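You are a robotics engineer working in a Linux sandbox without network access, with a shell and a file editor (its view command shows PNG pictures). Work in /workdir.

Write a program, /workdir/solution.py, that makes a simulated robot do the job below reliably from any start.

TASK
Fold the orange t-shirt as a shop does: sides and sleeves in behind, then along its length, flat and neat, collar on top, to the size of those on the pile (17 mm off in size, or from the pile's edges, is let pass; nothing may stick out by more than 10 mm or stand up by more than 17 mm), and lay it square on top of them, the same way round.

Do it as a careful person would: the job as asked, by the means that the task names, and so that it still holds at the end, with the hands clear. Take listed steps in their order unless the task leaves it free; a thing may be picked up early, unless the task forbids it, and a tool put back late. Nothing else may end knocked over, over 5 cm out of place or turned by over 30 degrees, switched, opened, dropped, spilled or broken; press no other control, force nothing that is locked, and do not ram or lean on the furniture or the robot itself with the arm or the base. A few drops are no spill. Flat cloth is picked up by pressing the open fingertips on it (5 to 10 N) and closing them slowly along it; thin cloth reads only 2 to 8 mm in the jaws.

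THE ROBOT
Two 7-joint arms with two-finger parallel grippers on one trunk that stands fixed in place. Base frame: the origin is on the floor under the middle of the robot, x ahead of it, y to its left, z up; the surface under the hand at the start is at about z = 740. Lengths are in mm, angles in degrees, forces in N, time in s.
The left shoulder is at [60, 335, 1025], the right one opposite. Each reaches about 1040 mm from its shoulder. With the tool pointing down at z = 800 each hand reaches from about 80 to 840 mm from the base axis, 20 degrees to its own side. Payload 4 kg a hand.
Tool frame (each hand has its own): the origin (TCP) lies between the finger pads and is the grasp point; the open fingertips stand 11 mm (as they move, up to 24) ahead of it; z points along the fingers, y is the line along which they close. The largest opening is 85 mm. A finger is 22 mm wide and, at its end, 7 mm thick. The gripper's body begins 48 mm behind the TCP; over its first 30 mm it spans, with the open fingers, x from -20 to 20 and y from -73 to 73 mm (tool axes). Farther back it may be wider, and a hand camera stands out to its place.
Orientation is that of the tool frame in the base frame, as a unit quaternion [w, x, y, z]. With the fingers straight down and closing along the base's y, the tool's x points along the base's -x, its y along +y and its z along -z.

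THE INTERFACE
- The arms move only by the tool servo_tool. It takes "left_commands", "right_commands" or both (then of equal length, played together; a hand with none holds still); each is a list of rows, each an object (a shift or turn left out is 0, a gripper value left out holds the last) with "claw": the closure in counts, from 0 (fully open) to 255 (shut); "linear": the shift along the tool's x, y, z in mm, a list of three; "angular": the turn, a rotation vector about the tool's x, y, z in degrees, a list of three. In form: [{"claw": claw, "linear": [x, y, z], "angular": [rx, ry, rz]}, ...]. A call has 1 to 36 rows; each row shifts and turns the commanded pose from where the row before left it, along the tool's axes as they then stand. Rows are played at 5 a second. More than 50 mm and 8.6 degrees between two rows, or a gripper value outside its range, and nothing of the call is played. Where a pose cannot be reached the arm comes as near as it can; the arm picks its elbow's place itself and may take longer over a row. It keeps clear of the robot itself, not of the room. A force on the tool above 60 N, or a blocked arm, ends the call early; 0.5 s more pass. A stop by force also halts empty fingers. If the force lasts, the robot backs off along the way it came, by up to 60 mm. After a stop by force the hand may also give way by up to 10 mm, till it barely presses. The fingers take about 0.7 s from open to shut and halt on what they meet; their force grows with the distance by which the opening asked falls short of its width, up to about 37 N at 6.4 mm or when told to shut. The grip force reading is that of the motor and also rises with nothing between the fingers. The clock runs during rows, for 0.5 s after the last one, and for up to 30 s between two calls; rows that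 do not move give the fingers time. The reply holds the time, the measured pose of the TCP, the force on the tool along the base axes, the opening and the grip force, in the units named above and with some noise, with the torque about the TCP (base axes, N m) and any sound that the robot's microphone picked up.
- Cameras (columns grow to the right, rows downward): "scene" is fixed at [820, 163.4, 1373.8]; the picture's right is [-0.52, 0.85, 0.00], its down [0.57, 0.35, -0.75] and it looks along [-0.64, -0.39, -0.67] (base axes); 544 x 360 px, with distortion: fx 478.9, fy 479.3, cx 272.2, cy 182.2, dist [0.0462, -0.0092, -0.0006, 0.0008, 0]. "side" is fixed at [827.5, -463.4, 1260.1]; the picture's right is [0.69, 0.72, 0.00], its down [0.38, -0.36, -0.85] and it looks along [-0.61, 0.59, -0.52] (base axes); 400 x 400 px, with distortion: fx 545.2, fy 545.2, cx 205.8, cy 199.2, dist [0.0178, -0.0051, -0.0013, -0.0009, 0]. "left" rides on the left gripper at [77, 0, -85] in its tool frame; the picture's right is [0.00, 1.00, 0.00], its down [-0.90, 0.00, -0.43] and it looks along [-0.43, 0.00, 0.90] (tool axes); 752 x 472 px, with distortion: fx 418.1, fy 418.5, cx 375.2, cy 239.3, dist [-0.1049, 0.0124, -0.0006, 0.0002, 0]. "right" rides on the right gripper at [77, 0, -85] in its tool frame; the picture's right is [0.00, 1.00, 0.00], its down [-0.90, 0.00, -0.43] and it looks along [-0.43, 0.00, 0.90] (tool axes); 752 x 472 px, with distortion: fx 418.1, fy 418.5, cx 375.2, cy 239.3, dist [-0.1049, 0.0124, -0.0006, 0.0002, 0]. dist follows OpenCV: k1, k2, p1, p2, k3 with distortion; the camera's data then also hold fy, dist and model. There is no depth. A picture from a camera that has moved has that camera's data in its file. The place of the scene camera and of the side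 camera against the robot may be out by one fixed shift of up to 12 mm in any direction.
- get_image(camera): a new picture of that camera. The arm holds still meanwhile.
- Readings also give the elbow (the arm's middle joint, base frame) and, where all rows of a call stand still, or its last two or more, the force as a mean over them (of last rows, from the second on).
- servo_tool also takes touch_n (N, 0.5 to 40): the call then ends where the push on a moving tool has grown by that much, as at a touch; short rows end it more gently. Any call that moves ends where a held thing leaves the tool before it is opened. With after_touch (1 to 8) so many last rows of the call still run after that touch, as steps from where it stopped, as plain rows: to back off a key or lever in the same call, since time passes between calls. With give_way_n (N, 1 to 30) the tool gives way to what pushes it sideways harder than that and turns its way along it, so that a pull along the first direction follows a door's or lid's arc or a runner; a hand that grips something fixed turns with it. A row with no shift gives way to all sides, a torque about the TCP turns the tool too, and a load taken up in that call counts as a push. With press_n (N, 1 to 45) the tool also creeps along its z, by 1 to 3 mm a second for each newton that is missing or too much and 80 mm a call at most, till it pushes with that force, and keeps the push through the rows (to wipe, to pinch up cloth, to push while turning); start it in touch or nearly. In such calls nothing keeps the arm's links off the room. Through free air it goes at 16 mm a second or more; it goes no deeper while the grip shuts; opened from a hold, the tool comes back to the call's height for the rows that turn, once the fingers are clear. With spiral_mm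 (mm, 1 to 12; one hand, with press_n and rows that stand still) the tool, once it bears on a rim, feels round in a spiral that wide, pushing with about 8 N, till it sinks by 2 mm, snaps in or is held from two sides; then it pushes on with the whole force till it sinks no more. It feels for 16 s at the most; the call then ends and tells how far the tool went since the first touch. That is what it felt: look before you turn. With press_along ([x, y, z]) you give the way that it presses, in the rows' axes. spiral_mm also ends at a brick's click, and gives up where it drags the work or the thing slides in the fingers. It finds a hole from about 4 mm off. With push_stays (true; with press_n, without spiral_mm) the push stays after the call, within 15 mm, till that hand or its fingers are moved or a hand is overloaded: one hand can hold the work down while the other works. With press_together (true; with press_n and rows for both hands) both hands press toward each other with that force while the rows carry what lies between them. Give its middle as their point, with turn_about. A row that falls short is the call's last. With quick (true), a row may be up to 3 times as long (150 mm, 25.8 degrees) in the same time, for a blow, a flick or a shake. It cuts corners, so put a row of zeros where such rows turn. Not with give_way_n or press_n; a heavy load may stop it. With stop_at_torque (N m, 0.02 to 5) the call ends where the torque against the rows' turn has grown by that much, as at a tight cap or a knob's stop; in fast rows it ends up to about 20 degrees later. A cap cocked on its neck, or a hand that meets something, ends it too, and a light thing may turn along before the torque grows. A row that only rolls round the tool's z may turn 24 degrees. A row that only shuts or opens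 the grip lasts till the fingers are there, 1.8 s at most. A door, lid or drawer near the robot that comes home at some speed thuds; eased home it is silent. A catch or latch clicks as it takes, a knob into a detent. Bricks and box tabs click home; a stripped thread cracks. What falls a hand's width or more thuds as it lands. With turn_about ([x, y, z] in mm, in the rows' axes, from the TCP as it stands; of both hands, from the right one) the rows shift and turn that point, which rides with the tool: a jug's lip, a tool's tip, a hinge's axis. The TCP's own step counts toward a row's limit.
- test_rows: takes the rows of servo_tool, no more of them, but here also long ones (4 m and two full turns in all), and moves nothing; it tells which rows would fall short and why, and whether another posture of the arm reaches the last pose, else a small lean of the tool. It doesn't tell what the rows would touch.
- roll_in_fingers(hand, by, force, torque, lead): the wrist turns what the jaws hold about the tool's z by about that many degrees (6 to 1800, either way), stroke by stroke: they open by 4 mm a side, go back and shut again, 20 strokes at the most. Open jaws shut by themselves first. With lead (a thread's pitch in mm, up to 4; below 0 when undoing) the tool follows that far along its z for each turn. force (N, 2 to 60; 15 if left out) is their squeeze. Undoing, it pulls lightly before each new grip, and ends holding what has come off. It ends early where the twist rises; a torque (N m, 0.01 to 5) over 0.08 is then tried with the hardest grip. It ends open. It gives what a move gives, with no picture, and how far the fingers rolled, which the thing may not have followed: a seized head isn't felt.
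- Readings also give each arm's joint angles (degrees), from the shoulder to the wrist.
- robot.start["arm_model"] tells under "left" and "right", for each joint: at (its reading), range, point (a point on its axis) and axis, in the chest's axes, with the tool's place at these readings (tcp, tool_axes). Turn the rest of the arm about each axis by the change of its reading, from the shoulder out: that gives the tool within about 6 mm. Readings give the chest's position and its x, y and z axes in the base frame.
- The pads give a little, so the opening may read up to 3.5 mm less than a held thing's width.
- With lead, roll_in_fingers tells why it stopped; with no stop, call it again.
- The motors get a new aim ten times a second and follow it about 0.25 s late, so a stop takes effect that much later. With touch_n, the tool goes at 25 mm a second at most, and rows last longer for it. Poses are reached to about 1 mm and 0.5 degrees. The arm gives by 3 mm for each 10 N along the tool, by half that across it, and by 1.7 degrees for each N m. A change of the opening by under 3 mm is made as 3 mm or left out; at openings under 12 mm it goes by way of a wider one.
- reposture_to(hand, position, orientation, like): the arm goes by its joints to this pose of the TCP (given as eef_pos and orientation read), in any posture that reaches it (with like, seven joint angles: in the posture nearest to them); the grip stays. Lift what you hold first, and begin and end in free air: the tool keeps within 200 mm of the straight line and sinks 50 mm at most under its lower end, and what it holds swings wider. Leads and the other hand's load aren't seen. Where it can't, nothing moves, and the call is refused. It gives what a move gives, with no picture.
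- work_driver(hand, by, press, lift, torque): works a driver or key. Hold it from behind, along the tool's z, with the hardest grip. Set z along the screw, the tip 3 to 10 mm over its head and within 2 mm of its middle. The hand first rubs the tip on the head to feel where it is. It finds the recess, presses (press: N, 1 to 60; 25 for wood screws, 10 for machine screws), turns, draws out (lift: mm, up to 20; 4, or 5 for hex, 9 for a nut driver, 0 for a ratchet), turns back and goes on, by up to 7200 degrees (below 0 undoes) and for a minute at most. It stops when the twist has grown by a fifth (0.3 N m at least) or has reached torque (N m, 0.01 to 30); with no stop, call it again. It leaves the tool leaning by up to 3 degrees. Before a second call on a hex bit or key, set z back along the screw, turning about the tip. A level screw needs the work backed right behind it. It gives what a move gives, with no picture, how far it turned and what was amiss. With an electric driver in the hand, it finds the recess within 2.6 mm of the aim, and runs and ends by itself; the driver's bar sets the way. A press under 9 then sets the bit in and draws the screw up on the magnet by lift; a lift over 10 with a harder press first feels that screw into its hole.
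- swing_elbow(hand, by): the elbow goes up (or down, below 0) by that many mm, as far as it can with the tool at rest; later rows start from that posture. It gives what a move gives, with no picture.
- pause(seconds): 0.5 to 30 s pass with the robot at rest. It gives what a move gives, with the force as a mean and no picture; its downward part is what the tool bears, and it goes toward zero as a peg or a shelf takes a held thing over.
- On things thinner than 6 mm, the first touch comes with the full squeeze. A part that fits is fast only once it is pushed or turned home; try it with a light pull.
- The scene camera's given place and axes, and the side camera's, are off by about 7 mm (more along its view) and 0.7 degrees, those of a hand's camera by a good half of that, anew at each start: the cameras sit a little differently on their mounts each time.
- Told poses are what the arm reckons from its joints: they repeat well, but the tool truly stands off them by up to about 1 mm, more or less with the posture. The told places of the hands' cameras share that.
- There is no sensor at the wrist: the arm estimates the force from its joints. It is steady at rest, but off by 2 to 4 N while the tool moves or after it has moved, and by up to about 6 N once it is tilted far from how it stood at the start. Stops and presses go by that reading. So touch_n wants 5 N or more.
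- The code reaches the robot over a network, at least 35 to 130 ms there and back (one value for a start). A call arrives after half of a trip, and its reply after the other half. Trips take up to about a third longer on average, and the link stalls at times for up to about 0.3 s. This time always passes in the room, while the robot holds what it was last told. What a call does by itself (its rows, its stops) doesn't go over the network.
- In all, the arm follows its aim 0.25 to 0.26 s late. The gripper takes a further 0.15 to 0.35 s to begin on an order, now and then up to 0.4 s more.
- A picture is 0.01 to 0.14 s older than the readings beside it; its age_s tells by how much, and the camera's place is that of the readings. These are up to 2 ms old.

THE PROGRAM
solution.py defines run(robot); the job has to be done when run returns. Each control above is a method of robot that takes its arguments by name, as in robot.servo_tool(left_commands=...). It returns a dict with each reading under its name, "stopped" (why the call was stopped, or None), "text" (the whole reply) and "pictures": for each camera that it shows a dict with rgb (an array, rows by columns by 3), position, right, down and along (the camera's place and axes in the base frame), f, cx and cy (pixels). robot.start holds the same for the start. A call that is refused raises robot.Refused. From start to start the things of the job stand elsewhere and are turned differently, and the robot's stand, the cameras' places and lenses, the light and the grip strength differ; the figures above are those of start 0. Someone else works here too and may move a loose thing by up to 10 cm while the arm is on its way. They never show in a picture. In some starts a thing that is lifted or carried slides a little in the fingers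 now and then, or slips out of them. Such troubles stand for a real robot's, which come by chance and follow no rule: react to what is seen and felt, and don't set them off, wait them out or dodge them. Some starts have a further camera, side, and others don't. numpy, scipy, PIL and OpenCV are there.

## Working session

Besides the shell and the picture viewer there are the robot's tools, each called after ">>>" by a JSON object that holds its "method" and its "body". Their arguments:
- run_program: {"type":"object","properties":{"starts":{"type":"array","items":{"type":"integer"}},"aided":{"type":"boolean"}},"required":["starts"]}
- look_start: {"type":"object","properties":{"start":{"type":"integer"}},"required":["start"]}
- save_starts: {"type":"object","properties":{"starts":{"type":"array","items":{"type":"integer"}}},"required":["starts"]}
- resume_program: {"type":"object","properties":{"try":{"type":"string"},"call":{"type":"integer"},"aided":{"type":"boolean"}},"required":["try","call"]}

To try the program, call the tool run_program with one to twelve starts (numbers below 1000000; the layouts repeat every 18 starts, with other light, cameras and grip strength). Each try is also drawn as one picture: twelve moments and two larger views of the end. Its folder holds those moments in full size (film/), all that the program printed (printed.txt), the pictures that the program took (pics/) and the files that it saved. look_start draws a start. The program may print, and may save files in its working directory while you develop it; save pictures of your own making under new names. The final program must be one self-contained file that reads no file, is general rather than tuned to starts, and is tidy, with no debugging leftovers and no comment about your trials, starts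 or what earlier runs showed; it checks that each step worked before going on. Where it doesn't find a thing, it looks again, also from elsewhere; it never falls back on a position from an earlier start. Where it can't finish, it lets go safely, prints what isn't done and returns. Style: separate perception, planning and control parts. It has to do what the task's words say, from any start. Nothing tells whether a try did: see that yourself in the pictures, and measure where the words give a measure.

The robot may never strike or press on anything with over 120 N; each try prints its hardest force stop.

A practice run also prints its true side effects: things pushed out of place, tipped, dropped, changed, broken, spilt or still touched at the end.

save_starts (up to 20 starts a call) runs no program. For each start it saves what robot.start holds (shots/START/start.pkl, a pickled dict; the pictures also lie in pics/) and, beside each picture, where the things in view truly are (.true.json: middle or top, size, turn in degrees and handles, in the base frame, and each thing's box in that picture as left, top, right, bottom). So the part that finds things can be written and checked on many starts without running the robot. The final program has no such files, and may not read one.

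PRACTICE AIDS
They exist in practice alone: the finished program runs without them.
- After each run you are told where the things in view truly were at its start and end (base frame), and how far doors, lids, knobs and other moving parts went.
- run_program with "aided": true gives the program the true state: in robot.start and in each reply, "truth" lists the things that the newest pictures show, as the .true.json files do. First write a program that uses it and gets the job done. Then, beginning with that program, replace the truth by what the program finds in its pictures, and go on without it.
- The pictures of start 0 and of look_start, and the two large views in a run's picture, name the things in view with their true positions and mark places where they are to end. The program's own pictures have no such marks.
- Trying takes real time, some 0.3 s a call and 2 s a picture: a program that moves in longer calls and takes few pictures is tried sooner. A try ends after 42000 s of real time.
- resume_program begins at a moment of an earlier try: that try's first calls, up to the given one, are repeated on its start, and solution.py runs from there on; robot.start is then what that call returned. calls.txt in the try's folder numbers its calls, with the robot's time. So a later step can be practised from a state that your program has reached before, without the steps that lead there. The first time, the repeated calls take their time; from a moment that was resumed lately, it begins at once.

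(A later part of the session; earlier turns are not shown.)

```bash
        """The region of the pile's top shirt, less the other colours that peep out under it, or None."""
        cool = coolness(self.rgb)
        whole = self.biggest(self.regions(cool), z, 1.2e5)
        if whole is None:
            return None
        green, blue, mask = self.rgb[..., 1], self.rgb[..., 2], whole[2].astype(np.uint8)
        hue = np.median((blue / (green + 1))[whole[2] & (cool > 0)])
        same = np.minimum(cool, 2 * (0.11 * green - np.abs(blue - hue * green)))
        same[cv2.erode(mask, np.ones((21, 21), np.uint8)) > 0] = 10
        same[cv2.dilate(mask, np.ones((7, 7), np.uint8)) == 0] = -10
        return self.biggest(self.regions(same), z, 1.2e5)

    def edges(self, region, z):
        """Where a region's true edges lie if they are at this height."""
        return np.zeros((0, 2)) if region is None else self.on_plane(region[0][region[1]], z)


def place_outline(polygon, points, guesses):
    """The frame in which a known outline best matches edge points."""
    def misses(place):
        return gap_to(polygon, Frame(place[:2], place[2]).local(points))

    starts = sorted((vector(*guess.origin, guess.yaw) for guess in guesses), key=lambda place: np.abs(misses(place)).mean())
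    fits = [least_squares(misses, start, loss='soft_l1', f_scale=3.0, x_scale=[1, 1, 0.3], max_nfev=40) for start in starts[:3]]
    best = min(fits, key=lambda fit: fit.cost).x
    return Frame(best[:2], wrap(best[2]))


def hull_of(points):
    """The middle and the area of the points' convex hull."""
    moments = cv2.moments(cv2.convexHull(points.astype(np.float32)))
    return vector(moments['m10'], moments['m01']) / moments['m00'], moments['m00']


def survey_shirt(views, z):
    """Fits the open shirt's pattern and the cameras' mounting errors to its edges in several views.
    Gives the shirt, the mounts and the mean miss, or None."""
    regions = [(view, view.orange(z)) for view in views]
    found = [(view, thinned(region[0][region[1]], 130)) for view, region in regions if region and region[1].sum() > 100]
    if len(found) < 2:
        return None
    points = np.vstack([view.on_plane(rays, z) for view, rays in found])
    middle, area = hull_of(points)
    guess_middle, guess_area = hull_of(Shirt(None, TEE).pattern)
    scale = np.sqrt(area / guess_area)
    guesses = [Frame(middle, yaw).shifted(-guess_middle[0] * scale, 0) for yaw in range(-180, 180, 15)]
    frame = place_outline(Shirt(None, TEE * scale).pattern, points[::3], guesses)
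    free = np.ones(TEE.shape, bool)
    free[0, 0] = free[-1, 1] = False
    mount_spread = np.tile([4, 4, 4, 0.4, 0.4, 0.4], 2)

    def unpack(values):
        half = TEE * scale
        half[free] += values[15:]
        return Shirt(Frame(values[:2], values[2]), half), dict(zip(HANDS, (values[3:15] * mount_spread).reshape(2, 6)))

    def misses(values):
        shirt, mounts = unpack(values)
        for view, _ in found:
            view.set_mount(mounts[view.hand])
        local = shirt.frame.local(np.vstack([view.on_plane(rays, z) for view, rays in found]))
        return np.concatenate([gap_to(shirt.pattern, local), 1.5 * values[3:15], 0.3 * values[15:]])

    first = np.concatenate([frame.origin, [frame.yaw], np.zeros(12 + free.sum())])
    fit = least_squares(misses, first, loss='soft_l1', f_scale=1.5, max_nfev=15, ftol=1e-4)
    return *unpack(fit.x), float(np.abs(fit.fun[:len(points)]).mean())


def fit_shirt(guess, points):
    """Fits a known shirt's place and its side folds to edge points. Gives the shirt and the mean miss."""
    points = thinned(points, 300)
    centred = Frame(hull_of(points)[0], guess.frame.yaw).shifted(*-hull_of(guess.outline)[0])
    frame = place_outline(guess.outline, points[::3], [guess.frame, centred])
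    first = np.concatenate([frame.origin, [frame.yaw], *guess.folds.values()])

    def unpack(values):
        return Shirt(Frame(values[:2], values[2]), guess.half, dict(zip(guess.folds, values[3:].reshape(-1, 2))))

    def misses(values):
        shirt = unpack(values)
        return np.concatenate([gap_to(shirt.outline, shirt.frame.local(points)), 0.02 * (values[3:] - first[3:])])

    scales = [1, 1, 0.3] + [1, 1] * len(guess.folds)
    fit = least_squares(misses, first, loss='soft_l1', f_scale=2.0, x_scale=scales, max_nfev=60)
    return unpack(fit.x), float(np.abs(fit.fun[:len(points)]).mean())


def fit_pack(outline, yaw=None):
    """Squares a folded shirt's outline by its long sides. With no yaw to go by, the notched end is the collar."""
    if yaw is None:
        _, (first, second), angle = cv2.minAreaRect(outline.astype(np.float32))
        yaw = angle if first > second else angle + 90
        u, v = Frame(outline.mean(0), yaw).local(outline).T
        middle = np.abs(v) < 0.08 * np.ptp(v)
        if u.max() - u[middle].max() < u[middle].min() - u.min():
            yaw += 180

    def boxed(yaw):
        rough = Frame(outline.mean(0), wrap(yaw))
        low, high = rough.local(outline).min(0), rough.local(outline).max(0)
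        frame = rough.shifted(*(low + high) / 2)
        return Pack(frame, *(high - low), frame.local(outline))

    pack = boxed(yaw)
    for _ in range(3):
        u, v = pack.outline.T
        sides = [pack.outline[(np.abs(u) < 0.36 * pack.length) & (side * v > 0.3 * pack.width)] for side in (1, -1)]
        slope = np.mean([np.polyfit(*side.T, 1)[0] if len(side) > 5 else 0 for side in sides])
        pack = boxed(pack.frame.yaw + bearing([1, slope]))
    return pack


def share_in_place(views, thing, z):
    """The share of the orange edges in view that lie where the shirt was last seen."""
    points = np.vstack([view.edges(view.orange(z), z) for view in views])
    if len(points) < 30:
        return 0.0
    return float(np.mean(np.abs(gap_to(thinned(thing.outline, 150), thing.frame.local(thinned(points, 200)))) < 9))


def share_astray(views, pile, z):
    """The share of the pile's edges in view that lie well outside the place where it was last seen."""
    points = np.vstack([view.edges(view.pile(z), z) for view in views])
    if len(points) < 30:
        return 0.0
    return float(np.mean(gap_to(thinned(pile.outline, 150), pile.frame.local(thinned(points, 200))) > 25))


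def share_left_lying(view, frame, u, v, side):
    """The share of orange in a patch of table just outside a lifted pinch: cloth there was not caught."""
    patch = np.array([[frame.at(u - back, v + side * out, TABLE + 4) for out in range(6, 18)] for back in range(14, 28)])
    return float(np.mean(orangeness(view.sample(view.rgb, patch)) > 0))


def height_map(views, pack, floor, cell=1.5):
    """The folded shirt's height over the floor, away from its edges, from how well the views agree about its
    weave at each height. Gives each cell's (u, v) and the heights."""
    def blurred(image, mm):
        return cv2.GaussianBlur(image, (0, 0), mm / cell)

    spots = np.stack(np.meshgrid(np.arange(-pack.length / 2, pack.length / 2, cell),
                                 np.arange(-pack.width / 2, pack.width / 2, cell)), -1)
    grid = pack.frame.at(0, 0, floor) + spots[..., :1] * pack.frame.u + spots[..., 1:] * pack.frame.v
    weaves = [np.log(view.rgb.mean(2) + 8) for view in views]
    weaves = [np.clip(weave - cv2.GaussianBlur(weave, (0, 0), 3), -0.03, 0.03) for weave in weaves]
    heights, agreement = np.arange(0.0, 70.0), []
    for height in heights:
        seen = [view.sample(weave, grid + UP * height) for view, weave in zip(views, weaves)]
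        agreement.append(blurred(sum(blurred(a * b, 5) / np.sqrt(blurred(a * a, 5) * blurred(b * b, 5) + 1e-12)
                                     for a, b in zip(seen, seen[1:] + seen[:1])), 2))
    best = cv2.medianBlur(np.argmax(agreement, 0).astype(np.uint8), 7)
    inner = (np.abs(spots) < [pack.length / 2 - 24, pack.width / 2 - 16]).all(-1)
    return spots[inner], heights[best[inner]]


E
cat > 3_planning.py <<'E'
# ================================================================ planning

SIDE_BITE, SHOULDER_BITE, TOW_BITE, CARRY_BITE = 26.0, 36.0, 36.0, 36.0  # from the edge to the inner finger
CARRY_TILT = 30.0  # outward lean of the hands that carry the folded shirt
CARRY_SLACK = 12.0  # how far each of them comes in to let it sag
CARRY_RISE = 100.0
TOW_RADIUS = 160.0


def overreach(hand, pose):
    """How far the wrist lies beyond the arm's range (above 0) or too near to the shoulder (below 0)."""
    stretch = np.linalg.norm(pose.wrist - SHOULDER[hand])
    return float(stretch - np.clip(stretch, *REACH))


def in_reach(hand, pose):
    """The pose, leaning no more than it must for the arm to reach it."""
    for _ in range(60):
        excess = overreach(hand, pose)
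        if excess == 0:
            break
        home = (SHOULDER[hand] - pose.wrist) * [1, 1, 0]
        pose = replace(pose, lean=pose.lean + 0.7 * np.sign(excess) * home / np.linalg.norm(home))
    return pose


def parked(hand):
    return Pose(vector(480, SIDE[hand] * 400, 1050), 180 * SIDE[hand], width=FULLY_OPEN)


def viewpoint(hand, place, height, aside=0.0):
    """A pose from which the hand's camera looks down on a place."""
    tip = vector(place[0] + 0.24 * height, place[1] + aside, place[2] + height)
    return in_reach(hand, Pose(tip, 180 * SIDE[hand], vector(-15, aside / 6, 0), FULLY_OPEN))


def survey_stages(sweep):
    """Viewpoints of both hands that cover the table from three directions; each sweep stands elsewhere."""
    shift = vector(0, (0, 90, -90)[sweep % 3], 0)
    stages = [{'left': Pose(vector(380, 200, 1180), 0), 'right': Pose(vector(380, -280, 1180), 0)},
              {'left': Pose(vector(470, 200, 1150), 90, vector(0, 15, 0)),
               'right': Pose(vector(470, -300, 1150), -90, vector(0, -15, 0))},
              {'left': Pose(vector(620, 170, 1160), 180, vector(-15, 0, 0)),
               'right': Pose(vector(620, -230, 1160), -180, vector(-15, 0, 0))}]
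    return [{hand: pose.moved(shift, width=FULLY_OPEN) for hand, pose in stage.items()} for stage in stages]


@dataclass
class Grip:
    """A pinch at an edge of the cloth: the inner finger presses on the cloth and stays there, while the outer
    one starts beyond the edge, which lies toward `out`, and closes on it."""
    spot: Pose
    out: np.ndarray
    opening: float

    def jaws(self, width):
        return self.spot.moved(self.spot.across(self.out) * width / 2, width=width)

    def hovering(self, height):
        return self.jaws(self.opening).moved(-self.spot.axes[:, 2] * height)

    def closing(self, steps):
        return [self.jaws(width) for width in np.linspace(self.opening, 0, steps + 1)]

    def deeper(self):
        return Grip(self.spot.moved(-self.out * 5), self.out, self.opening + 8)


def tips_set_back(width):
    """How far the fingertips stand behind their shut place at this opening: they swing on links."""
    return 53 * (1 - np.sqrt(1 - ((width / 2 - 5) / 57) ** 2))


def scoop(pressed, grip, floor, steps=13):
    """Closes on a thick stack from the pose in which the inner finger presses on it. The hand tips outward as
    the jaws close, so that the outer finger stays on the floor and takes the lowest layer too."""
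    across = pressed.across(grip.out)
    spot = pressed.tip - across * grip.opening / 2 - pressed.axes[:, 2] * tips_set_back(grip.opening)
    thickness = max(spot[2] - FINGER_WIDTH / 2 * abs(pressed.axes[2, 0]) - floor, 4.0)
    widths = [grip.opening, *np.linspace(grip.opening, 0, steps + 1), 0, 0]
    path = []
    for width, ordered in zip(widths, widths[1:]):  # the jaws are ordered a row early, as they start late
        tilt = np.arcsin(min(thickness / (width + FINGER_THICKNESS), 0.3)) + np.arcsin(across[2])
        pose = pressed.tipped(grip.out, np.degrees(tilt))
        tip = spot + pose.across(grip.out) * width / 2 + pose.axes[:, 2] * tips_set_back(width)
        path.append(replace(pose, tip=tip, width=ordered))
    return path


def arc(hand, start, travel, rise, end_z, rows, fullness):
    """Lifts a pinched edge over and down again; the wrist leads toward the end."""
    way, path = travel / np.linalg.norm(travel), []
    for time in np.linspace(0, 1, rows + 1)[1:]:
        part = 0.35 * (1 - np.cos(np.pi * time)) + 0.3 * time
        z = start.tip[2] + rise * max(np.sin(np.pi * part), 0) ** fullness + (end_z - start.tip[2]) * part
        lean = start.lean + way * 22 * max(0, (part - 0.4) / 0.6)
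        path.append(in_reach(hand, start.moved(travel * part, lean=lean).at_height(z)))
    return path


def slip_off(hand, pose, way, width):
    """Opens the jaws and draws them off the edge that they held, onward and up."""
    steps = [(0, 1), (0, 2), (0, 3), (10, 6), (24, 16), (36, 45), (36, 90)]
    return [in_reach(hand, pose.moved(way * on + UP * up, width=width)) for on, up in steps]


def folding_place(shirt, pile):
    """Where the shirt is drawn to for folding: square to the robot, within reach of both hands, clear of the pile."""
    hem = min(shirt.frame.at(0, side * shirt.half[0, 1])[0] for side in (1, -1))
    pile_side = max(pile.frame.at(u, v)[1] for u, v in pile.outline)
    return Frame(vector(max(hem, 290), max(0, pile_side + 185)), 0.0)


def side_fold_line(shirt, side, width):
    """Where a side is to be folded (at the hem, at the collar). The strip tapers a little, so that the hem
    will lie hidden; the second fold makes up for the first one's error."""
    halves = vector(width / 2 - 4, width / 2 + 1)
    return 2 * halves - shirt.folds[-side] if -side in shirt.folds else halves


def side_grips(shirt, side):
    """Grips at the hem corner and the cuff of one side, as far as these still lie open."""
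    frame, grips = shirt.frame, {}
    at_cuff, at_hem = HANDS[::side]
    for hand, u in ((at_hem, 25.0), (at_cuff, shirt.half[CUFF_TOP, 0] - 14)):
        edge = extent(shirt.pattern, 1, u)[1]
        if side not in shirt.folds or shirt.along(shirt.folds[side], u) > edge - 10:
            spot = Pose(frame.at(u, side * (edge - SIDE_BITE), TABLE + 2), frame.yaw + 180 * SIDE[hand], frame.v * side)
            grips[hand] = Grip(spot, frame.v * side, SIDE_BITE + 14)
    return grips


def drag_paths(poses, frame, goal):
    """Slides the shirt, held at these poses, from one frame to another."""
    return {hand: [Pose(step.at(*frame.local(pose.tip), TABLE + 10), step.yaw + 180 * SIDE[hand])
                   for step in frame.glide(goal, 25)] for hand, pose in poses.items()}


def side_fold_paths(poses, shirt, side, fold, dragged):
    """Arcs that mirror the held spots in the fold line. The hem gives a little in the pinch, more so after
    a drag, and is taken further for that; the sleeve, which drapes, less far."""
    paths = {}
    for hand, pose in poses.items():
        u, v = shirt.frame.local(pose.tip)
        at_hem = u < shirt.length / 2
        allowance = (19 if dragged else 5) if at_hem else -9
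        travel = 2 * (extent(shirt.pattern, 1, u)[1] - SIDE_BITE - 4 - shirt.along(fold, u)) + allowance
        paths[hand] = arc(hand, replace(pose, lean=np.zeros(3)), -shirt.frame.v * side * travel, 0.37 * travel,
                          TABLE + (16 if at_hem else 20), 12, 0.55)
    return paths


def shoulder_grips(shirt):
    """Grips on both shoulders of the strip, through the sleeves that are folded onto them."""
    frame, grips = shirt.frame, {}
    for hand, side in SIDE.items():
        v = side * (shirt.folds[side][1] - 20)
        place = frame.at(extent(shirt.pattern, 0, v)[1] - SHOULDER_BITE, v, TABLE + 4)
        grip = Grip(Pose(place, frame.yaw + 270 * side, frame.v * side * 6).tipped(frame.u, 3.5), frame.u, SHOULDER_BITE + 20)
        for _ in range(25):
            if overreach(hand, grip.hovering(30)) > 9:
                grip.spot = grip.spot.tipped(frame.v * side, 1)
        grips[hand] = grip
    return grips


def length_fold_paths(poses, shirt, length):
    """Arcs that lay the collar end over the hem so that the fold lies `length` from the collar."""
    loop = 13.0  # what the fold's round and the pinch take up
    held_at = extent(shirt.pattern, 0, np.mean([fold[1] for fold in shirt.folds.values()]) - 20)[1] - SHOULDER_BITE
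    travel = 2 * (held_at - (shirt.length - length - 4) + loop) + 9
    return {hand: arc(hand, pose, -shirt.midline.u * travel, 0.4 * travel, TABLE + 24, 20, 0.8) for hand, pose in poses.items()}


def tow_grip(pack):
    """The left hand's grip on the middle of the fold."""
    frame = pack.frame
    place = frame.at(extent(pack.outline, 0, 0)[0] + TOW_BITE, 0, TABLE + 8)
    return Grip(Pose(place, tow_heading(pack) + 90, -frame.u * 7), -frame.u, TOW_BITE + 14)


def tow_heading(pack):
    """Which way the fold points: 0 straight away from the robot, 180 toward it."""
    return wrap(pack.frame.yaw + 90) + 90


def tow_path(start, ahead):
    """Tows the folded shirt by its fold, out and round to the left, till its collar points away from the robot."""
    tip = start.at_height(TABLE + 18).tip
    pull = max(0.0, (405 + TOW_RADIUS - (tip - heading(ahead) * TOW_RADIUS)[0]) * heading(ahead)[0])
    path = [Pose(tip + heading(ahead) * way, start.yaw) for way in np.linspace(0, pull, int(pull / 25) + 3)[1:]]
    pivot = path[-1].tip - heading(ahead) * TOW_RADIUS + vector(0, 10, 0)
    for angle in np.linspace(ahead, 180, int(abs(180 - ahead) / 7.5) + 2)[1:]:
        path.append(Pose(pivot + heading(angle) * TOW_RADIUS + heading(angle - 90) * 10, start.yaw + angle - ahead))
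    path += [path[-1].moved(vector(-way, 0, 0)) for way in (10, 20)]
    return [in_reach('left', pose) for pose in path]


def side_pose(hand, frame, u, v, z, pitch, tilt):
    """A hand at its own side of the folded shirt, leaning toward the fold by `pitch` and outward by `tilt`,
    or by the nearest tilt that the arm can reach."""
    upright = Pose(frame.at(u, v, z), frame.yaw + 180 * SIDE[hand], -frame.u * pitch)
    poses = []
    for angle in sorted([tilt, *range(-10, 57)], key=lambda angle: abs(angle - tilt)):
        poses.append(upright.tipped(frame.v * SIDE[hand], angle))
        if overreach(hand, poses[-1]) == 0:
            break
    return min(poses, key=lambda pose: abs(overreach(hand, pose)))


def least_pitch(hand, frame, places):
    """The least lean toward the fold with which a hand reaches all these places (u, distance from the middle, z)."""
    for pitch in range(0, 50, 2):
        if all(overreach(hand, side_pose(hand, frame, u, SIDE[hand] * v, z, pitch, CARRY_TILT)) == 0 for u, v, z in places):
            break
    return pitch


def lowest(pose):
    """The height of the fingers' lowest corner."""
    spans = vector(FINGER_WIDTH / 2, (pose.width or 0) / 2 + FINGER_THICKNESS)
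    return float(pose.tip[2] - spans @ np.abs(pose.axes[2, :2]))


def carry_grips(pack, goal, floor, bite):
    """Grips on the middle of both side edges, pitched so that the arms can take them to the goal."""
    grips, pitches, inner = {}, {}, pack.width / 2 - bite
    for hand, side in SIDE.items():
        pitch = pitches[hand] = least_pitch(hand, goal, [(0, inner - CARRY_SLACK, floor + CARRY_RISE), (0, inner, floor + 10)])
        edge = extent(pack.outline, 1, -4)[side > 0]
        spot = side_pose(hand, pack.frame, pitch / 5 - 4, edge - side * bite, TABLE + 9 + 0.18 * pitch, pitch, 5)
        grips[hand] = Grip(spot, pack.frame.v * side, bite + 14)
    return grips, pitches


@dataclass
class Sling:
    """The folded shirt as it hangs between the hands: each hand's spot (u, v) on it and its pitch."""
    spots: dict
    pitches: dict

    def poses(self, frame, z, spread, tilt=CARRY_TILT):
        return {hand: side_pose(hand, frame, u, v + SIDE[hand] * spread, z, self.pitches[hand], tilt)
                for hand, (u, v) in self.spots.items()}

    def hanging(self, frame, floor, height, tilt=CARRY_TILT):
        """The hands at a height over the floor; the higher they are, the more they let the shirt sag."""
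        return self.poses(frame, floor + height, -CARRY_SLACK * np.clip((height - 10) / 45, 0, 1), tilt)

    def laying(self, frame, floor, height):
        """Lowers the shirt from a height and draws it taut."""
        stages = [self.hanging(frame, floor, step) for step in np.linspace(height, 20, int(height / 12) + 1)[1:]]
        return stages + [self.poses(frame, floor + 12, 4)]

    def letting_go(self, frame, floor):
        """Opens the jaws without pushing the cloth in, and sweeps the pinched edges out flat."""
        steps = [(4, 12, 14)] * 3 + [(10, 13, 18), (18, 14, 23), (28, 15, 23), (38, 15, 23), (50, 16, 23), (62, 30, 40), (62, 90, 40)]
        stages = []
        for spread, height, width in steps:
            poses = {hand: replace(pose, width=width) for hand, pose in self.poses(frame, floor + height, spread).items()}
            stages.append({hand: pose.moved(UP * max(0, floor + 1 - lowest(pose))) for hand, pose in poses.items()})
        return stages


def smoothing_poses(frame, floor, u, v, height):
    """Shut fingertips over both sides of the folded shirt, their lowest corners at a height over the floor."""
    poses = {}
    for hand, side in SIDE.items():
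        pitch = least_pitch(hand, frame, [(u, v, floor + 60), (u, v, floor + 10)])
        pose = replace(side_pose(hand, frame, u, side * v, floor + height + 5, pitch, CARRY_TILT), width=0)
        poses[hand] = pose.moved(UP * (floor + height - lowest(pose)))
    return poses


E
cat > 4_control.py <<'E'
# ================================================================ control

class Setback(Exception):
    """A step went wrong in a way that a new look and a new try may mend."""


class Slipped(Setback):
    """The cloth left a hand after this part (0 to 1) of a path."""

    def __init__(self, part):
        super().__init__('the cloth slipped out of a hand')
        self.part = part


class Failure(Exception):
    """The job cannot be finished."""


def rows_along(path):
    """The rows of servo_tool that lead from a path's first pose through the others."""
    rows = []
    for start, end in zip(path, path[1:]):
        back = start.axes.T
        row = {'linear': (back @ (end.tcp - start.tcp)).tolist(),
               'angular': Rotation.from_matrix(back @ end.axes).as_rotvec(degrees=True).tolist()}
        if end.width is not None:
            row['claw'] = float(np.clip(255 * (1 - end.width / FULLY_OPEN), 0, 255))
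        rows.append(row)
    return rows


def in_steps(starts, goals, step):
    """Stages from the starts to the goals, none longer than a step or turning by more than a row may."""
    count = 1
    for hand, goal in goals.items():
        start = starts[hand]
        angle = max(np.hypot(goal.yaw - start.yaw, np.linalg.norm(goal.lean - start.lean)),
                    np.degrees(Rotation.from_matrix(start.axes.T @ goal.axes).magnitude()))
        count = max(count, int(np.ceil(np.linalg.norm(goal.tip - start.tip) / step)), int(np.ceil(angle / 8)))
    return [{hand: starts[hand].toward(goal, k / count) for hand, goal in goals.items()} for k in range(1, count + 1)]


class Arms:
    """Moves the hands through stages, each a dict of poses by hand."""

    def __init__(self, robot):
        self.robot, self.reply = robot, robot.start
        self.sunk = dict.fromkeys(HANDS, 0.0)  # how far a press has left the aim ahead of the hand
        self.yaw = dict.fromkeys(HANDS, 0.0)
        for hand in HANDS:
            forearm = bearing(self.pose(hand).wrist - self.reply[hand + '_elbow'])
            self.yaw[hand] = forearm + SIDE[hand] * (180 - self.joints(hand)[6])

    def joints(self, hand):
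        return self.reply[hand + '_joint angles']

    def width(self, hand):
        return self.reply[hand + '_width']

    def holds(self, hand):
        return 0.8 < self.width(hand) < 13

    def pose(self, hand):
        w, x, y, z = self.reply[hand + '_orientation']
        axes = Rotation.from_quat([x, y, z, w]).as_matrix()
        return Pose.of(self.reply[hand + '_eef_pos'] + axes[:, 2] * TIP, axes, self.yaw[hand])

    def poses(self, hands):
        return {hand: self.pose(hand) for hand in hands}

    def aim(self, hand):
        pose = self.pose(hand)
        return pose.moved(pose.axes[:, 2] * self.sunk[hand])

    def picture(self, hand):
        return self.robot.get_image(camera=hand)['pictures'][hand]

    def play(self, paths, **options):
        """One call. The paths count from wherever the hands are aimed, so a press is kept through them."""
        self.reply = self.robot.servo_tool(**{hand + '_commands': rows_along(path) for hand, path in paths.items()}, **options)
        for hand, path in paths.items():
            self.yaw[hand] += path[-1].yaw - path[0].yaw
            if 'press_n' in options:
                self.sunk[hand] = 0.45 * options['press_n']

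    def press(self, hands, force, rows=5):
        self.play({hand: [pose] * (rows + 1) for hand, pose in self.poses(hands).items()}, press_n=force)

    def go(self, *stages, step=45.0):
        """Takes the hands through the stages; where a row falls short, it goes on from there."""
        steps = [self.poses({hand for stage in stages for hand in stage})]
        for stage in stages:
            steps += in_steps(steps[-1], {**steps[-1], **stage}, step)
        done, stalls = 0, 0
        while done < len(steps) - 1:
            batch = (in_steps(self.poses(steps[0]), steps[done + 1], 45.0) + steps[done + 2:])[:36]
            self.play({hand: [self.aim(hand)] + [stage[hand] for stage in batch] for hand in steps[0]})
            self.sunk.update(dict.fromkeys(steps[0], 0.0))
            misses = [max(np.linalg.norm(self.pose(hand).tip - pose.tip) for hand, pose in stage.items()) for stage in steps]
            end = next((k for k, stage in enumerate(steps) if stage is batch[-1]), done + 1)
            short = self.reply['stopped'] or misses[end] > 12
            done = done + int(np.argmin(misses[done:end + 1])) if short else end
            self.yaw.update({hand: pose.yaw for hand, pose in steps[done].items()})
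            if 'left the tool' in (self.reply['stopped'] or ''):
                raise Slipped(done / (len(steps) - 1))
            stalls += bool(short)
            if stalls > 2 or self.reply['stopped']:
                raise Setback('an arm did not get where it was sent')

    def follow(self, paths):
        self.go(*(dict(zip(paths, poses)) for poses in zip(*paths.values())))

    def rise(self, z=930.0):
        low = {hand: pose for hand, pose in self.poses(HANDS).items() if pose.tip[2] < z - 10}
        if low:
            self.go({hand: in_reach(hand, pose.at_height(z)) for hand, pose in low.items()})

    def untwist(self, hand, pose):
        """If the arm has wound itself up, takes it by its joints to this pose with the elbow up."""
        joints = self.joints(hand)
        if abs(joints[2]) > 35 or joints[1] < 5:
            side, way = SIDE[hand], bearing(pose.wrist - SHOULDER[hand])
            x, y, z, w = Rotation.from_matrix(pose.axes).as_quat()
            like = [-side * way, 25, 0, 80, 0, 75, 180 - side * (pose.yaw - way)]
            try:
                self.reply = self.robot.reposture_to(hand=hand, position=pose.tcp.tolist(), orientation=[w, x, y, z], like=like)
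            except self.robot.Refused:
                return
            self.yaw[hand], self.sunk[hand] = pose.yaw, 0.0

    def approach(self, grips):
        self.go({hand: in_reach(hand, grip.hovering(0).moved(UP * 150)) for hand, grip in grips.items()},
                {hand: grip.hovering(50) for hand, grip in grips.items()})

    def pinch(self, grips, force, clearance, tries=3):
        """Pinches the cloth with the pressed fingertips; a hand that comes up empty bites deeper."""
        for _ in range(tries):
            self.go({hand: grip.hovering(clearance) for hand, grip in grips.items()}, step=25)
            steps = round(max(grip.opening for grip in grips.values()) / 6)
            closings = {hand: grip.closing(steps) for hand, grip in grips.items()}
            self.play({hand: [replace(path[0], width=None)] * 6 + path[1:] + [replace(path[-1], width=None)] * 2
                       for hand, path in closings.items()}, press_n=force)
            grips = {hand: grip.deeper() for hand, grip in grips.items() if not self.holds(hand)}
            if not grips:
                return
            self.go({hand: self.pose(hand).moved(UP * 25, width=grip.opening) for hand, grip in grips.items()},
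                    {hand: grip.hovering(30) for hand, grip in grips.items()}, step=12)
        raise Setback('a pinch stayed empty')

    def pinch_stack(self, grips, force, floor):
        self.go({hand: grip.hovering(14) for hand, grip in grips.items()}, step=25)
        self.press(grips, force, rows=7)
        self.play({hand: [pose] + scoop(pose, grips[hand], floor) for hand, pose in self.poses(grips).items()})
        if not all(map(self.holds, grips)):
            raise Setback('a pinch stayed empty')

    def let_go(self, way, width, hands):
        self.follow({hand: slip_off(hand, pose, way, width) for hand, pose in self.poses(hands).items()})


E
cat > 5_job.py <<'E'
# ================================================================ the job

TRIES = 3
SIZE_TOLERANCE = 17.0
BUMP_TOLERANCE = 17.0


class Job:
    """Looks, acts and looks again, step by step."""

    def __init__(self, robot):
        self.arms = Arms(robot)
        self.mounts = {hand: np.zeros(6) for hand in HANDS}
        self.shirt = self.pack = self.pile = self.pile_top = None
        self.table = TABLE  # as the arms feel it

    def steps(self):
        return [('finding the shirt and the pile', self.survey),
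                ('folding the sides in', self.fold_sides),
                ('folding the shirt along its length', self.fold_length),
                ('turning it the way of the pile', self.turn_round),
                ('laying it on the pile', self.stack),
                ('making it flat and square', self.finish)]

    # ---- looking

    def view(self, hand):
        return View(hand, self.arms.picture(hand), self.mounts[hand], self.arms.width(hand) > FULLY_OPEN - 5)

    def look(self, hand, place, height, aside=0.0):
        """A view from over a place, with the other hand out of the way."""
        self.arms.rise()
        for each in HANDS:
            self.arms.untwist(each, parked(each))
        self.arms.go({each: viewpoint(hand, place, height, aside) if each == hand else parked(each) for each in HANDS})
        return self.view(hand)

    def find(self, name, hand, region_of, place, height):
        """The edges of a thing near a place. Where it is cut off or missing, looks again from elsewhere."""
        for aside in (0, 0, 120, -120):
            view = self.look(hand, place, height, aside)
            region = region_of(view, place[2])
            if region is not None:
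                if region[1].mean() > 0.85:
                    return view.edges(region, place[2])
                place = vector(*view.on_plane(region[0], place[2]).mean(0), place[2])
            height += 50
        raise Failure(f'the {name} is not to be seen')

    def see_shirt(self, *guesses):
        """Looks at the shirt and takes the guess about its folds that fits best."""
        middle = guesses[0].frame.at(guesses[0].length / 2, 0, TABLE + 5)
        points = self.find('shirt', 'left', View.orange, middle, 415)
        fits = [fit_shirt(guess, points) for guess in guesses]
        self.shirt, miss = min(fits, key=lambda fit: fit[1] + 0.3 * len(fit[0].folds))
        if miss > 6:
            raise Failure('the shirt lies rumpled')

    def see_pack(self, near, floor=TABLE):
        self.pack = fit_pack(self.find('shirt', 'right', View.orange, near.at(0, 0, floor + 11), 330), near.yaw)

    def see_pile(self, near):
        self.pile = fit_pack(self.find('pile', 'right', View.pile, vector(*near[:2], self.pile_top - 10), 310))

    def check_unmoved(self, thing, z, hands):
        if share_in_place([self.view(hand) for hand in hands], thing, z) < 0.4:
            raise Setback('the shirt has been moved')

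    def is_folded(self, margin):
        return max(abs(self.pack.length - self.pile.length), abs(self.pack.width - self.pile.width)) < margin

    # ---- steps

    def survey(self):
        for sweep in range(TRIES):
            views = []
            for stage in survey_stages(sweep):
                self.arms.go(stage)
                views += [self.view(hand) for hand in HANDS]
            found = survey_shirt(views, TABLE + 2)
            pile = np.vstack([view.edges(view.pile(TABLE + 30), TABLE + 30) for view in views])
            if found and found[2] < 2.5 and len(pile):
                self.shirt, self.mounts, _ = found
                return self.measure_pile(np.median(pile, 0))
        raise Failure('the shirt or the pile is not to be seen')

    def measure_pile(self, near):
        """Finds the pile's outline, and its height by a light touch."""
        self.pile_top = TABLE + 40
        for _ in range(TRIES):
            self.see_pile(near)
            near = self.pile.frame.origin
            self.arms.go({'right': in_reach('right', Pose(vector(*near, TABLE + 105), -180, width=0))})
            self.arms.press(['right'], 5, rows=24)
            if self.arms.pose('right').tip[2] > TABLE + 28:
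                self.pile_top = lowest(self.arms.pose('right'))
                return self.see_pile(near)
        raise Failure('the pile is not to be felt')

    def fold_sides(self):
        place = folding_place(self.shirt, self.pile)
        first = -1 if self.shirt.frame.at(self.shirt.length / 2, 0)[1] > place.origin[1] else 1
        for side in (first, -first):
            line = side_fold_line(self.shirt, side, self.pile.width + 1)
            for _ in range(TRIES):
                before = self.shirt
                self.attempt(self.fold_side, side, line, None if before.folds else place)
                self.see_shirt(self.shirt.folded(side, line), replace(before, frame=self.shirt.frame))
                if not side_grips(self.shirt, side):
                    break
            if side not in self.shirt.folds or np.abs(self.shirt.folds[side] - line).max() > 30:
                raise Failure('a side would not fold in')

    def fold_side(self, side, line, place):
        grips = side_grips(self.shirt, side)
        self.arms.go({hand: parked(hand) for hand in HANDS if hand not in grips})
        self.arms.approach(grips)
        self.check_unmoved(self.shirt, TABLE + 3, grips)
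        self.arms.pinch(grips, 8, 7)
        poses = self.arms.poses(grips)
        self.table = np.mean([pose.tip[2] for pose in poses.values()]) - 2
        if place is not None:
            paths = drag_paths(poses, self.shirt.frame, place)
            self.arms.follow(paths)
            poses, self.shirt = {hand: path[-1] for hand, path in paths.items()}, replace(self.shirt, frame=place)
        self.lay_over(poses, side_fold_paths(poses, self.shirt, side, line, place is not None), 16, 0.55)

    def lay_over(self, starts, paths, opening, no_return):
        """Follows a fold's arcs and lets go. After a slip the other hand ends the fold, or takes it back."""
        hand = next(iter(paths))
        way = (paths[hand][-1].tip - starts[hand].tip) * [1, 1, 0]
        way /= np.linalg.norm(way)
        try:
            self.arms.follow(paths)
        except Slipped as slip:
            print(f'Setback: {slip}.')
            row = round(slip.part * len(paths[hand]))
            if slip.part < no_return:
                paths = {hand: path[:row][::-1] + [starts[hand].at_height(TABLE + 12)] for hand, path in paths.items()}
                way = -way
            else:
                paths = {hand: path[row - 1:] for hand, path in paths.items()}
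            self.arms.follow({hand: path if self.arms.holds(hand) else [pose.moved(UP * 40) for pose in path]
                              for hand, path in paths.items()})
        self.arms.let_go(way, opening, paths)

    def fold_length(self):
        for _ in range(TRIES):
            self.attempt(self.fold_collar_over)
            midline = self.shirt.midline
            self.see_pack(Frame(midline.at(self.pile.length / 2, 0)[:2], midline.yaw + 180))
            if self.is_folded(35):
                return
            self.see_shirt(self.shirt)
        raise Failure('the collar end would not fold over')

    def fold_collar_over(self):
        grips = shoulder_grips(self.shirt)
        self.arms.approach(grips)
        self.check_unmoved(self.shirt, TABLE + 6, grips)
        self.arms.pinch(grips, 9, 10)
        poses = self.arms.poses(grips)
        self.lay_over(poses, length_fold_paths(poses, self.shirt, self.pile.length + 11), 20, 0.75)

    def turn_round(self):
        for _ in range(TRIES + 1):
            before = self.pack.frame
            self.attempt(self.tow)
            self.see_pack(self.pack.frame)
            if not self.is_folded(45):
                raise Failure('the folded shirt has come undone')
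            if abs(self.pack.frame.yaw) < 25:
                return
        raise Failure('the folded shirt would not turn')

    def tow(self):
        grips, ahead = {'left': tow_grip(self.pack)}, tow_heading(self.pack)
        self.arms.go({'right': parked('right')})
        self.arms.approach(grips)
        self.check_unmoved(self.pack, TABLE + 12, grips)
        self.arms.pinch(grips, 8, 22)
        start = self.arms.pose('left')
        try:
            self.arms.follow({'left': tow_path(start, ahead)})
        finally:
            end = self.arms.pose('left')
            self.pack.frame = Frame(end.tip[:2], ahead + end.yaw - start.yaw + 180).shifted(self.pack.length / 2 - 20, 0)
        self.arms.let_go(-self.pack.frame.u, TOW_BITE + 5, grips)

    def stack(self):
        for bite in CARRY_BITE + 4 * np.arange(TRIES + 1):
            self.see_pile(self.pile.frame.origin)
            if self.attempt(self.carry, bite):
                return
            self.see_pack(self.pack.frame)
            if not self.is_folded(45):
                raise Failure('the folded shirt has come undone')
        raise Failure('the folded shirt could not be carried')

    def carry(self, bite):
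        start, goal = self.pack.frame, self.pile.frame
        grips, pitches = carry_grips(self.pack, goal, self.pile_top, bite)
        self.arms.go({'right': grips['right'].hovering(0).moved(UP * 220)})
        self.arms.approach(grips)
        self.check_unmoved(self.pack, TABLE + 12, grips)
        self.arms.pinch_stack(grips, 10, self.table)
        sling = Sling({hand: start.local(pose.tip) for hand, pose in self.arms.poses(grips).items()}, pitches)
        self.arms.go(*(sling.hanging(start, TABLE, height, 17) for height in (18, 28, 40)))
        if any(share_left_lying(self.view(hand), start, *sling.spots[hand], SIDE[hand]) > 0.5 for hand in HANDS):
            self.set_down(sling, start, TABLE, 40)
            raise Setback('a hand missed the lower half of the folded shirt')
        height = self.pile_top + CARRY_RISE - TABLE
        way = [sling.hanging(start, TABLE, step) for step in np.linspace(60, height, 5)]
        way += [sling.hanging(frame, TABLE, height) for frame in start.glide(goal, 33)]
        self.arms.go(*way)
        if share_astray([self.view(hand) for hand in HANDS], self.pile, self.pile_top - 10) > 0.2:
            self.arms.go(*way[:3:-1])
            self.set_down(sling, start, TABLE, height)
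            raise Setback('the pile has been moved')
        self.set_down(sling, goal, self.pile_top, CARRY_RISE)

    def set_down(self, sling, frame, floor, height):
        self.arms.go(*sling.laying(frame, floor, height))
        self.arms.go(*sling.letting_go(frame, floor))

    def finish(self):
        self.smooth((0, 55, -55), 55, 12)
        self.inspect()

    def smooth(self, stations, spread, stretch):
        """At each station along the shirt both hands press on it and draw it a little to the sides."""
        frame, floor = self.pile.frame, self.pile_top
        self.arms.go(smoothing_poses(frame, floor, stations[0], spread + 30, 120))
        for u in stations:
            self.arms.go(*(smoothing_poses(frame, floor, u, spread, height) for height in (55, 35, 18)), step=25)
            self.arms.press(HANDS, 6)
            strokes = [(0, 0), (0.3, 0), (0.6, 0), (1, 0), (1, 5), (1, 15), (1, 42)]
            self.arms.play({hand: [pose.moved(frame.v * SIDE[hand] * stretch * part + UP * up) for part, up in strokes]
                            for hand, pose in self.arms.poses(HANDS).items()})

    def inspect(self):
        self.arms.rise()
        self.arms.go({'left': Pose(vector(420, 0, 980), 180)})
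        self.see_pack(self.pile.frame, self.pile_top)
        views = [self.view('right')]
        for aside in (-70, 70):
            self.arms.go({'right': viewpoint('right', self.pack.frame.at(0, 0, self.pile_top + 18), 230, aside)})
            views.append(self.view('right'))
        return height_map(views, self.pack, self.pile_top)

    # ---- mishaps

    def attempt(self, step, *arguments):
        """Runs a step and tells whether it went through. If not, the hands end empty and clear."""
        try:
            step(*arguments)
            return True
        except Setback as setback:
            print(f'Setback: {setback}.')
            self.put_down()
            return False

    def put_down(self):
        """Lowers whatever the hands hold onto what lies under them, opens them and draws them clear."""
        holding = {hand: pose for hand, pose in self.arms.poses(HANDS).items() if self.arms.holds(hand)}
        try:
            self.arms.go({hand: in_reach(hand, pose.at_height(min(pose.tip[2], self.floor_at(pose.tip) + 25)))
                          for hand, pose in holding.items()}, step=20)
        except Setback:
            pass
        self.arms.play({hand: [pose] + [pose.moved(UP * up, width=max(45, self.arms.width(hand))) for up in (2, 4, 6, 8, 25, 60)]
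                        for hand, pose in self.arms.poses(HANDS).items()})

    def floor_at(self, place):
        over_pile = self.pile is not None and gap_to(self.pile.outline, self.pile.frame.local(place[None]))[0] < 40
        return self.pile_top if over_pile else TABLE


def run(robot):
    job = Job(robot)
    steps = job.steps()
    for index, (_, step) in enumerate(steps):
        try:
            step()
        except (Failure, Setback, robot.Refused) as trouble:
            job.put_down()
            print(f'Stopped: {trouble}. Not done: ' + '; '.join(name for name, _ in steps[index:]) + '.')
            return
    print('The folded shirt lies on the pile.')
E
cat > ../dev/tail.py <<'E'


# ---------------- development wrapper
import sys, time, builtins
np.set_printoptions(precision=1, suppress=True, linewidth=160)
def log(*a):
    with open('log.txt', 'a') as f: builtins.print(*a, file=f)
class Spy:
    def __init__(s, robot): s.r, s.start, s.Refused, s.n, s.t0, s.job, s.truth = robot, robot.start, robot.Refused, 0, time.time(), None, None
    def tag(s):
        f = sys._getframe(); low = None
        while f:
            me = f.f_locals.get('self')
            if isinstance(me, Arms) and f.f_code.co_name in ('pinch', 'pinch_stack', 'let_go', 'approach', 'rise', 'untwist'): low = f.f_code.co_name
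            if isinstance(me, Job) and not f.f_code.co_name.startswith('<'): s.job = me; return low or f.f_code.co_name
            f = f.f_back
    def note(s, r, kind=''):
        s.n += 1; t = s.tag()
        log('[%d] %s t=%.1f real=%.0f %s stop=%s' % (s.n, t, r['t'], time.time() - s.t0, kind, r['stopped']))
        for h in HANDS:
            w, x, y, z = r[h + '_orientation']; ax = Rotation.from_quat([x, y, z, w]).as_matrix(); p = Pose.of(r[h + '_eef_pos'] + ax[:, 2] * TIP, ax, 150 * SIDE[h])
            log('     ', h, p.tip, 'yaw %.0f' % p.yaw, 'lean', p.lean[:2], 'F', r[h + '_force'], 'w', r[h + '_width'], 'g', r[h + '_grasp_force'], np.round(r[h + '_joint angles']).astype(int).tolist())
        for line in r['text'].split('\n'):
            if line and not line.startswith(('t:', 'left_', 'right_', 'chest', 'left joints', 'right joints')): log('      TEXT', line[:300])
        if r['stopped']: print('STOP', s.n, t, r['stopped'][:70])
        return r
    def servo_tool(s, **k): return s.note(s.r.servo_tool(**k), 'rows=%d%s' % (len(k.get('left_commands') or k.get('right_commands')), ' press' if 'press_n' in k else ''))
    def reposture_to(s, **k): return s.note(s.r.reposture_to(**k))
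    def get_image(s, camera):
        r = s.r.get_image(camera=camera); s.n += 1; log('[%d] pic %s' % (s.n, camera))
        for t in r.get('truth') or []:
            if 'orange' in t['name']:
                s.truth = t; log('      TRUTH top', t['top_z'], 'mid', t['centre'], 'neck', t['neck'], 'own', np.array(t['own_corners']).astype(int).tolist(), 'corners', np.array(t['corners']).astype(int).tolist())
        return r
    def extra(s):
        for c in ('scene', 'side'):
            if c in s.start['pictures']: s.get_image(c)
def watch(owner, name, after):
    old = getattr(owner, name) if owner else globals()[name]
    def new(*a, **k):
        out = old(*a, **k); after(out, *a); return out
    setattr(owner, name, new) if owner else globals().__setitem__(name, new)
def say(*a): print(*a); log(*a)
def top(j):
    t = j.arms.robot.truth
    return 'top %d' % (t['top_z'] - (782 if t['centre'][2] > 780 else 740)) if t else ''
watch(None, 'survey_shirt', lambda o, *a: log('SURVEY', o and (o[0].frame, o[1], o[2])))
for _n in ('share_in_place', 'share_astray', 'share_left_lying'): watch(None, _n, lambda o, *a, n=_n: (log(n, '%.2f' % o), SHARES.append('%s%.2f' % (n[6], o))))
SHARES = []
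watch(Job, 'see_shirt', lambda o, j, *a: say('FOLDS', j.shirt.frame.origin, '%.1f' % j.shirt.frame.yaw, *j.shirt.folds.keys(), *j.shirt.folds.values()))
watch(Job, 'see_pile', lambda o, j, *a: log('PILE', j.pile.frame, j.pile.length, j.pile.width, j.pile_top))
def _pack(o, j, *a):
    p = j.pack; log('PACK', p.frame, p.length, p.width); j.arms.robot.extra()
    on = len(a) > 1
    print('PACK', j.pile.frame.local(p.frame.origin) if on else p.frame.origin, '%.1f  %.0f x %.0f' % (wrap(p.frame.yaw - j.pile.frame.yaw * on), p.length, p.width), top(j))
watch(Job, 'see_pack', _pack)
watch(None, 'height_map', lambda o, *a: say('MAP med %d max %d at' % (np.median(o[1]), o[1].max()), o[0][o[1].argmax()]))
_run = run
def run(robot):
    try: _run(Spy(robot))
    finally: print(*SHARES)
E
cat > ../dev/mk.sh <<'E'
#!/bin/bash
cd /workdir; cat src/[1-5]_*.py "$@" > solution.py; python3 -m py_compile solution.py && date
E
cd ..; dev/mk.sh dev/tail.py; python3 dev/fake.py 11 2>&1 | tail -30
```

```text
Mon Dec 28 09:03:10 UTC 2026
    n,*miss=map(int,a.split(',')); print('== start',a); f=Fake(n,miss); solution.run(f)
                                                                        ~~~~~~~~~~~~^^^
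  File "/workdir/solution.py", line 1225, in run
    try: _run(Spy(robot))
         ~~~~^^^^^^^^^^^^
  File "/workdir/solution.py", line 1160, in run
    step()
    ~~~~^^
  File "/workdir/solution.py", line 983, in fold_sides
    self.attempt(self.fold_side, side, line, None if before.folds else place)
    ~~~~~~~~~~~~^^^^^^^^^^^^^^^^^^^^^^^^^^^^^^^^^^^^^^^^^^^^^^^^^^^^^^^^^^^^^
  File "/workdir/solution.py", line 1132, in attempt
    step(*arguments)
    ~~~~^^^^^^^^^^^^
  File "/workdir/solution.py", line 992, in fold_side
    self.arms.go({hand: parked(hand) for hand in HANDS if hand not in grips})
    ~~~~~~~~~~~~^^^^^^^^^^^^^^^^^^^^^^^^^^^^^^^^^^^^^^^^^^^^^^^^^^^^^^^^^^^^^
  File "/workdir/solution.py", line 813, in go
    self.play({hand: [self.aim(hand)] + [stage[hand] for stage in batch] for hand in steps[0]})
    ~~~~~~~~~^^^^^^^^^^^^^^^^^^^^^^^^^^^^^^^^^^^^^^^^^^^^^^^^^^^^^^^^^^^^^^^^^^^^^^^^^^^^^^^^^^
  File "/workdir/solution.py", line 796, in play
    self.reply = self.robot.servo_tool(**{hand + '_commands': rows_along(path) for hand, path in paths.items()}, **options)
                 ~~~~~~~~~~~~~~~~~~~~~^^^^^^^^^^^^^^^^^^^^^^^^^^^^^^^^^^^^^^^^^^^^^^^^^^^^^^^^^^^^^^^^^^^^^^^^^^^^^^^^^^^^^
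  File "/workdir/solution.py", line 1192, in servo_tool
    def servo_tool(s, **k): return s.note(s.r.servo_tool(**k), 'rows=%d%s' % (len(k.get('left_commands') or k.get('right_commands')), ' press' if 'press_n' in k else ''))
                                          ~~~~~~~~~~~~~~^^^^^
  File "/workdir/dev/fake.py", line 36, in servo_tool
    cm={h:c for h,c in(('left',left_commands),('right',right_commands)) if c}; n={len(c) for c in cm.values()}; assert len(n)==1; n=n.pop(); assert 1<=n<=36
                                                                                                                       ^^^^^^^^^
AssertionError
```

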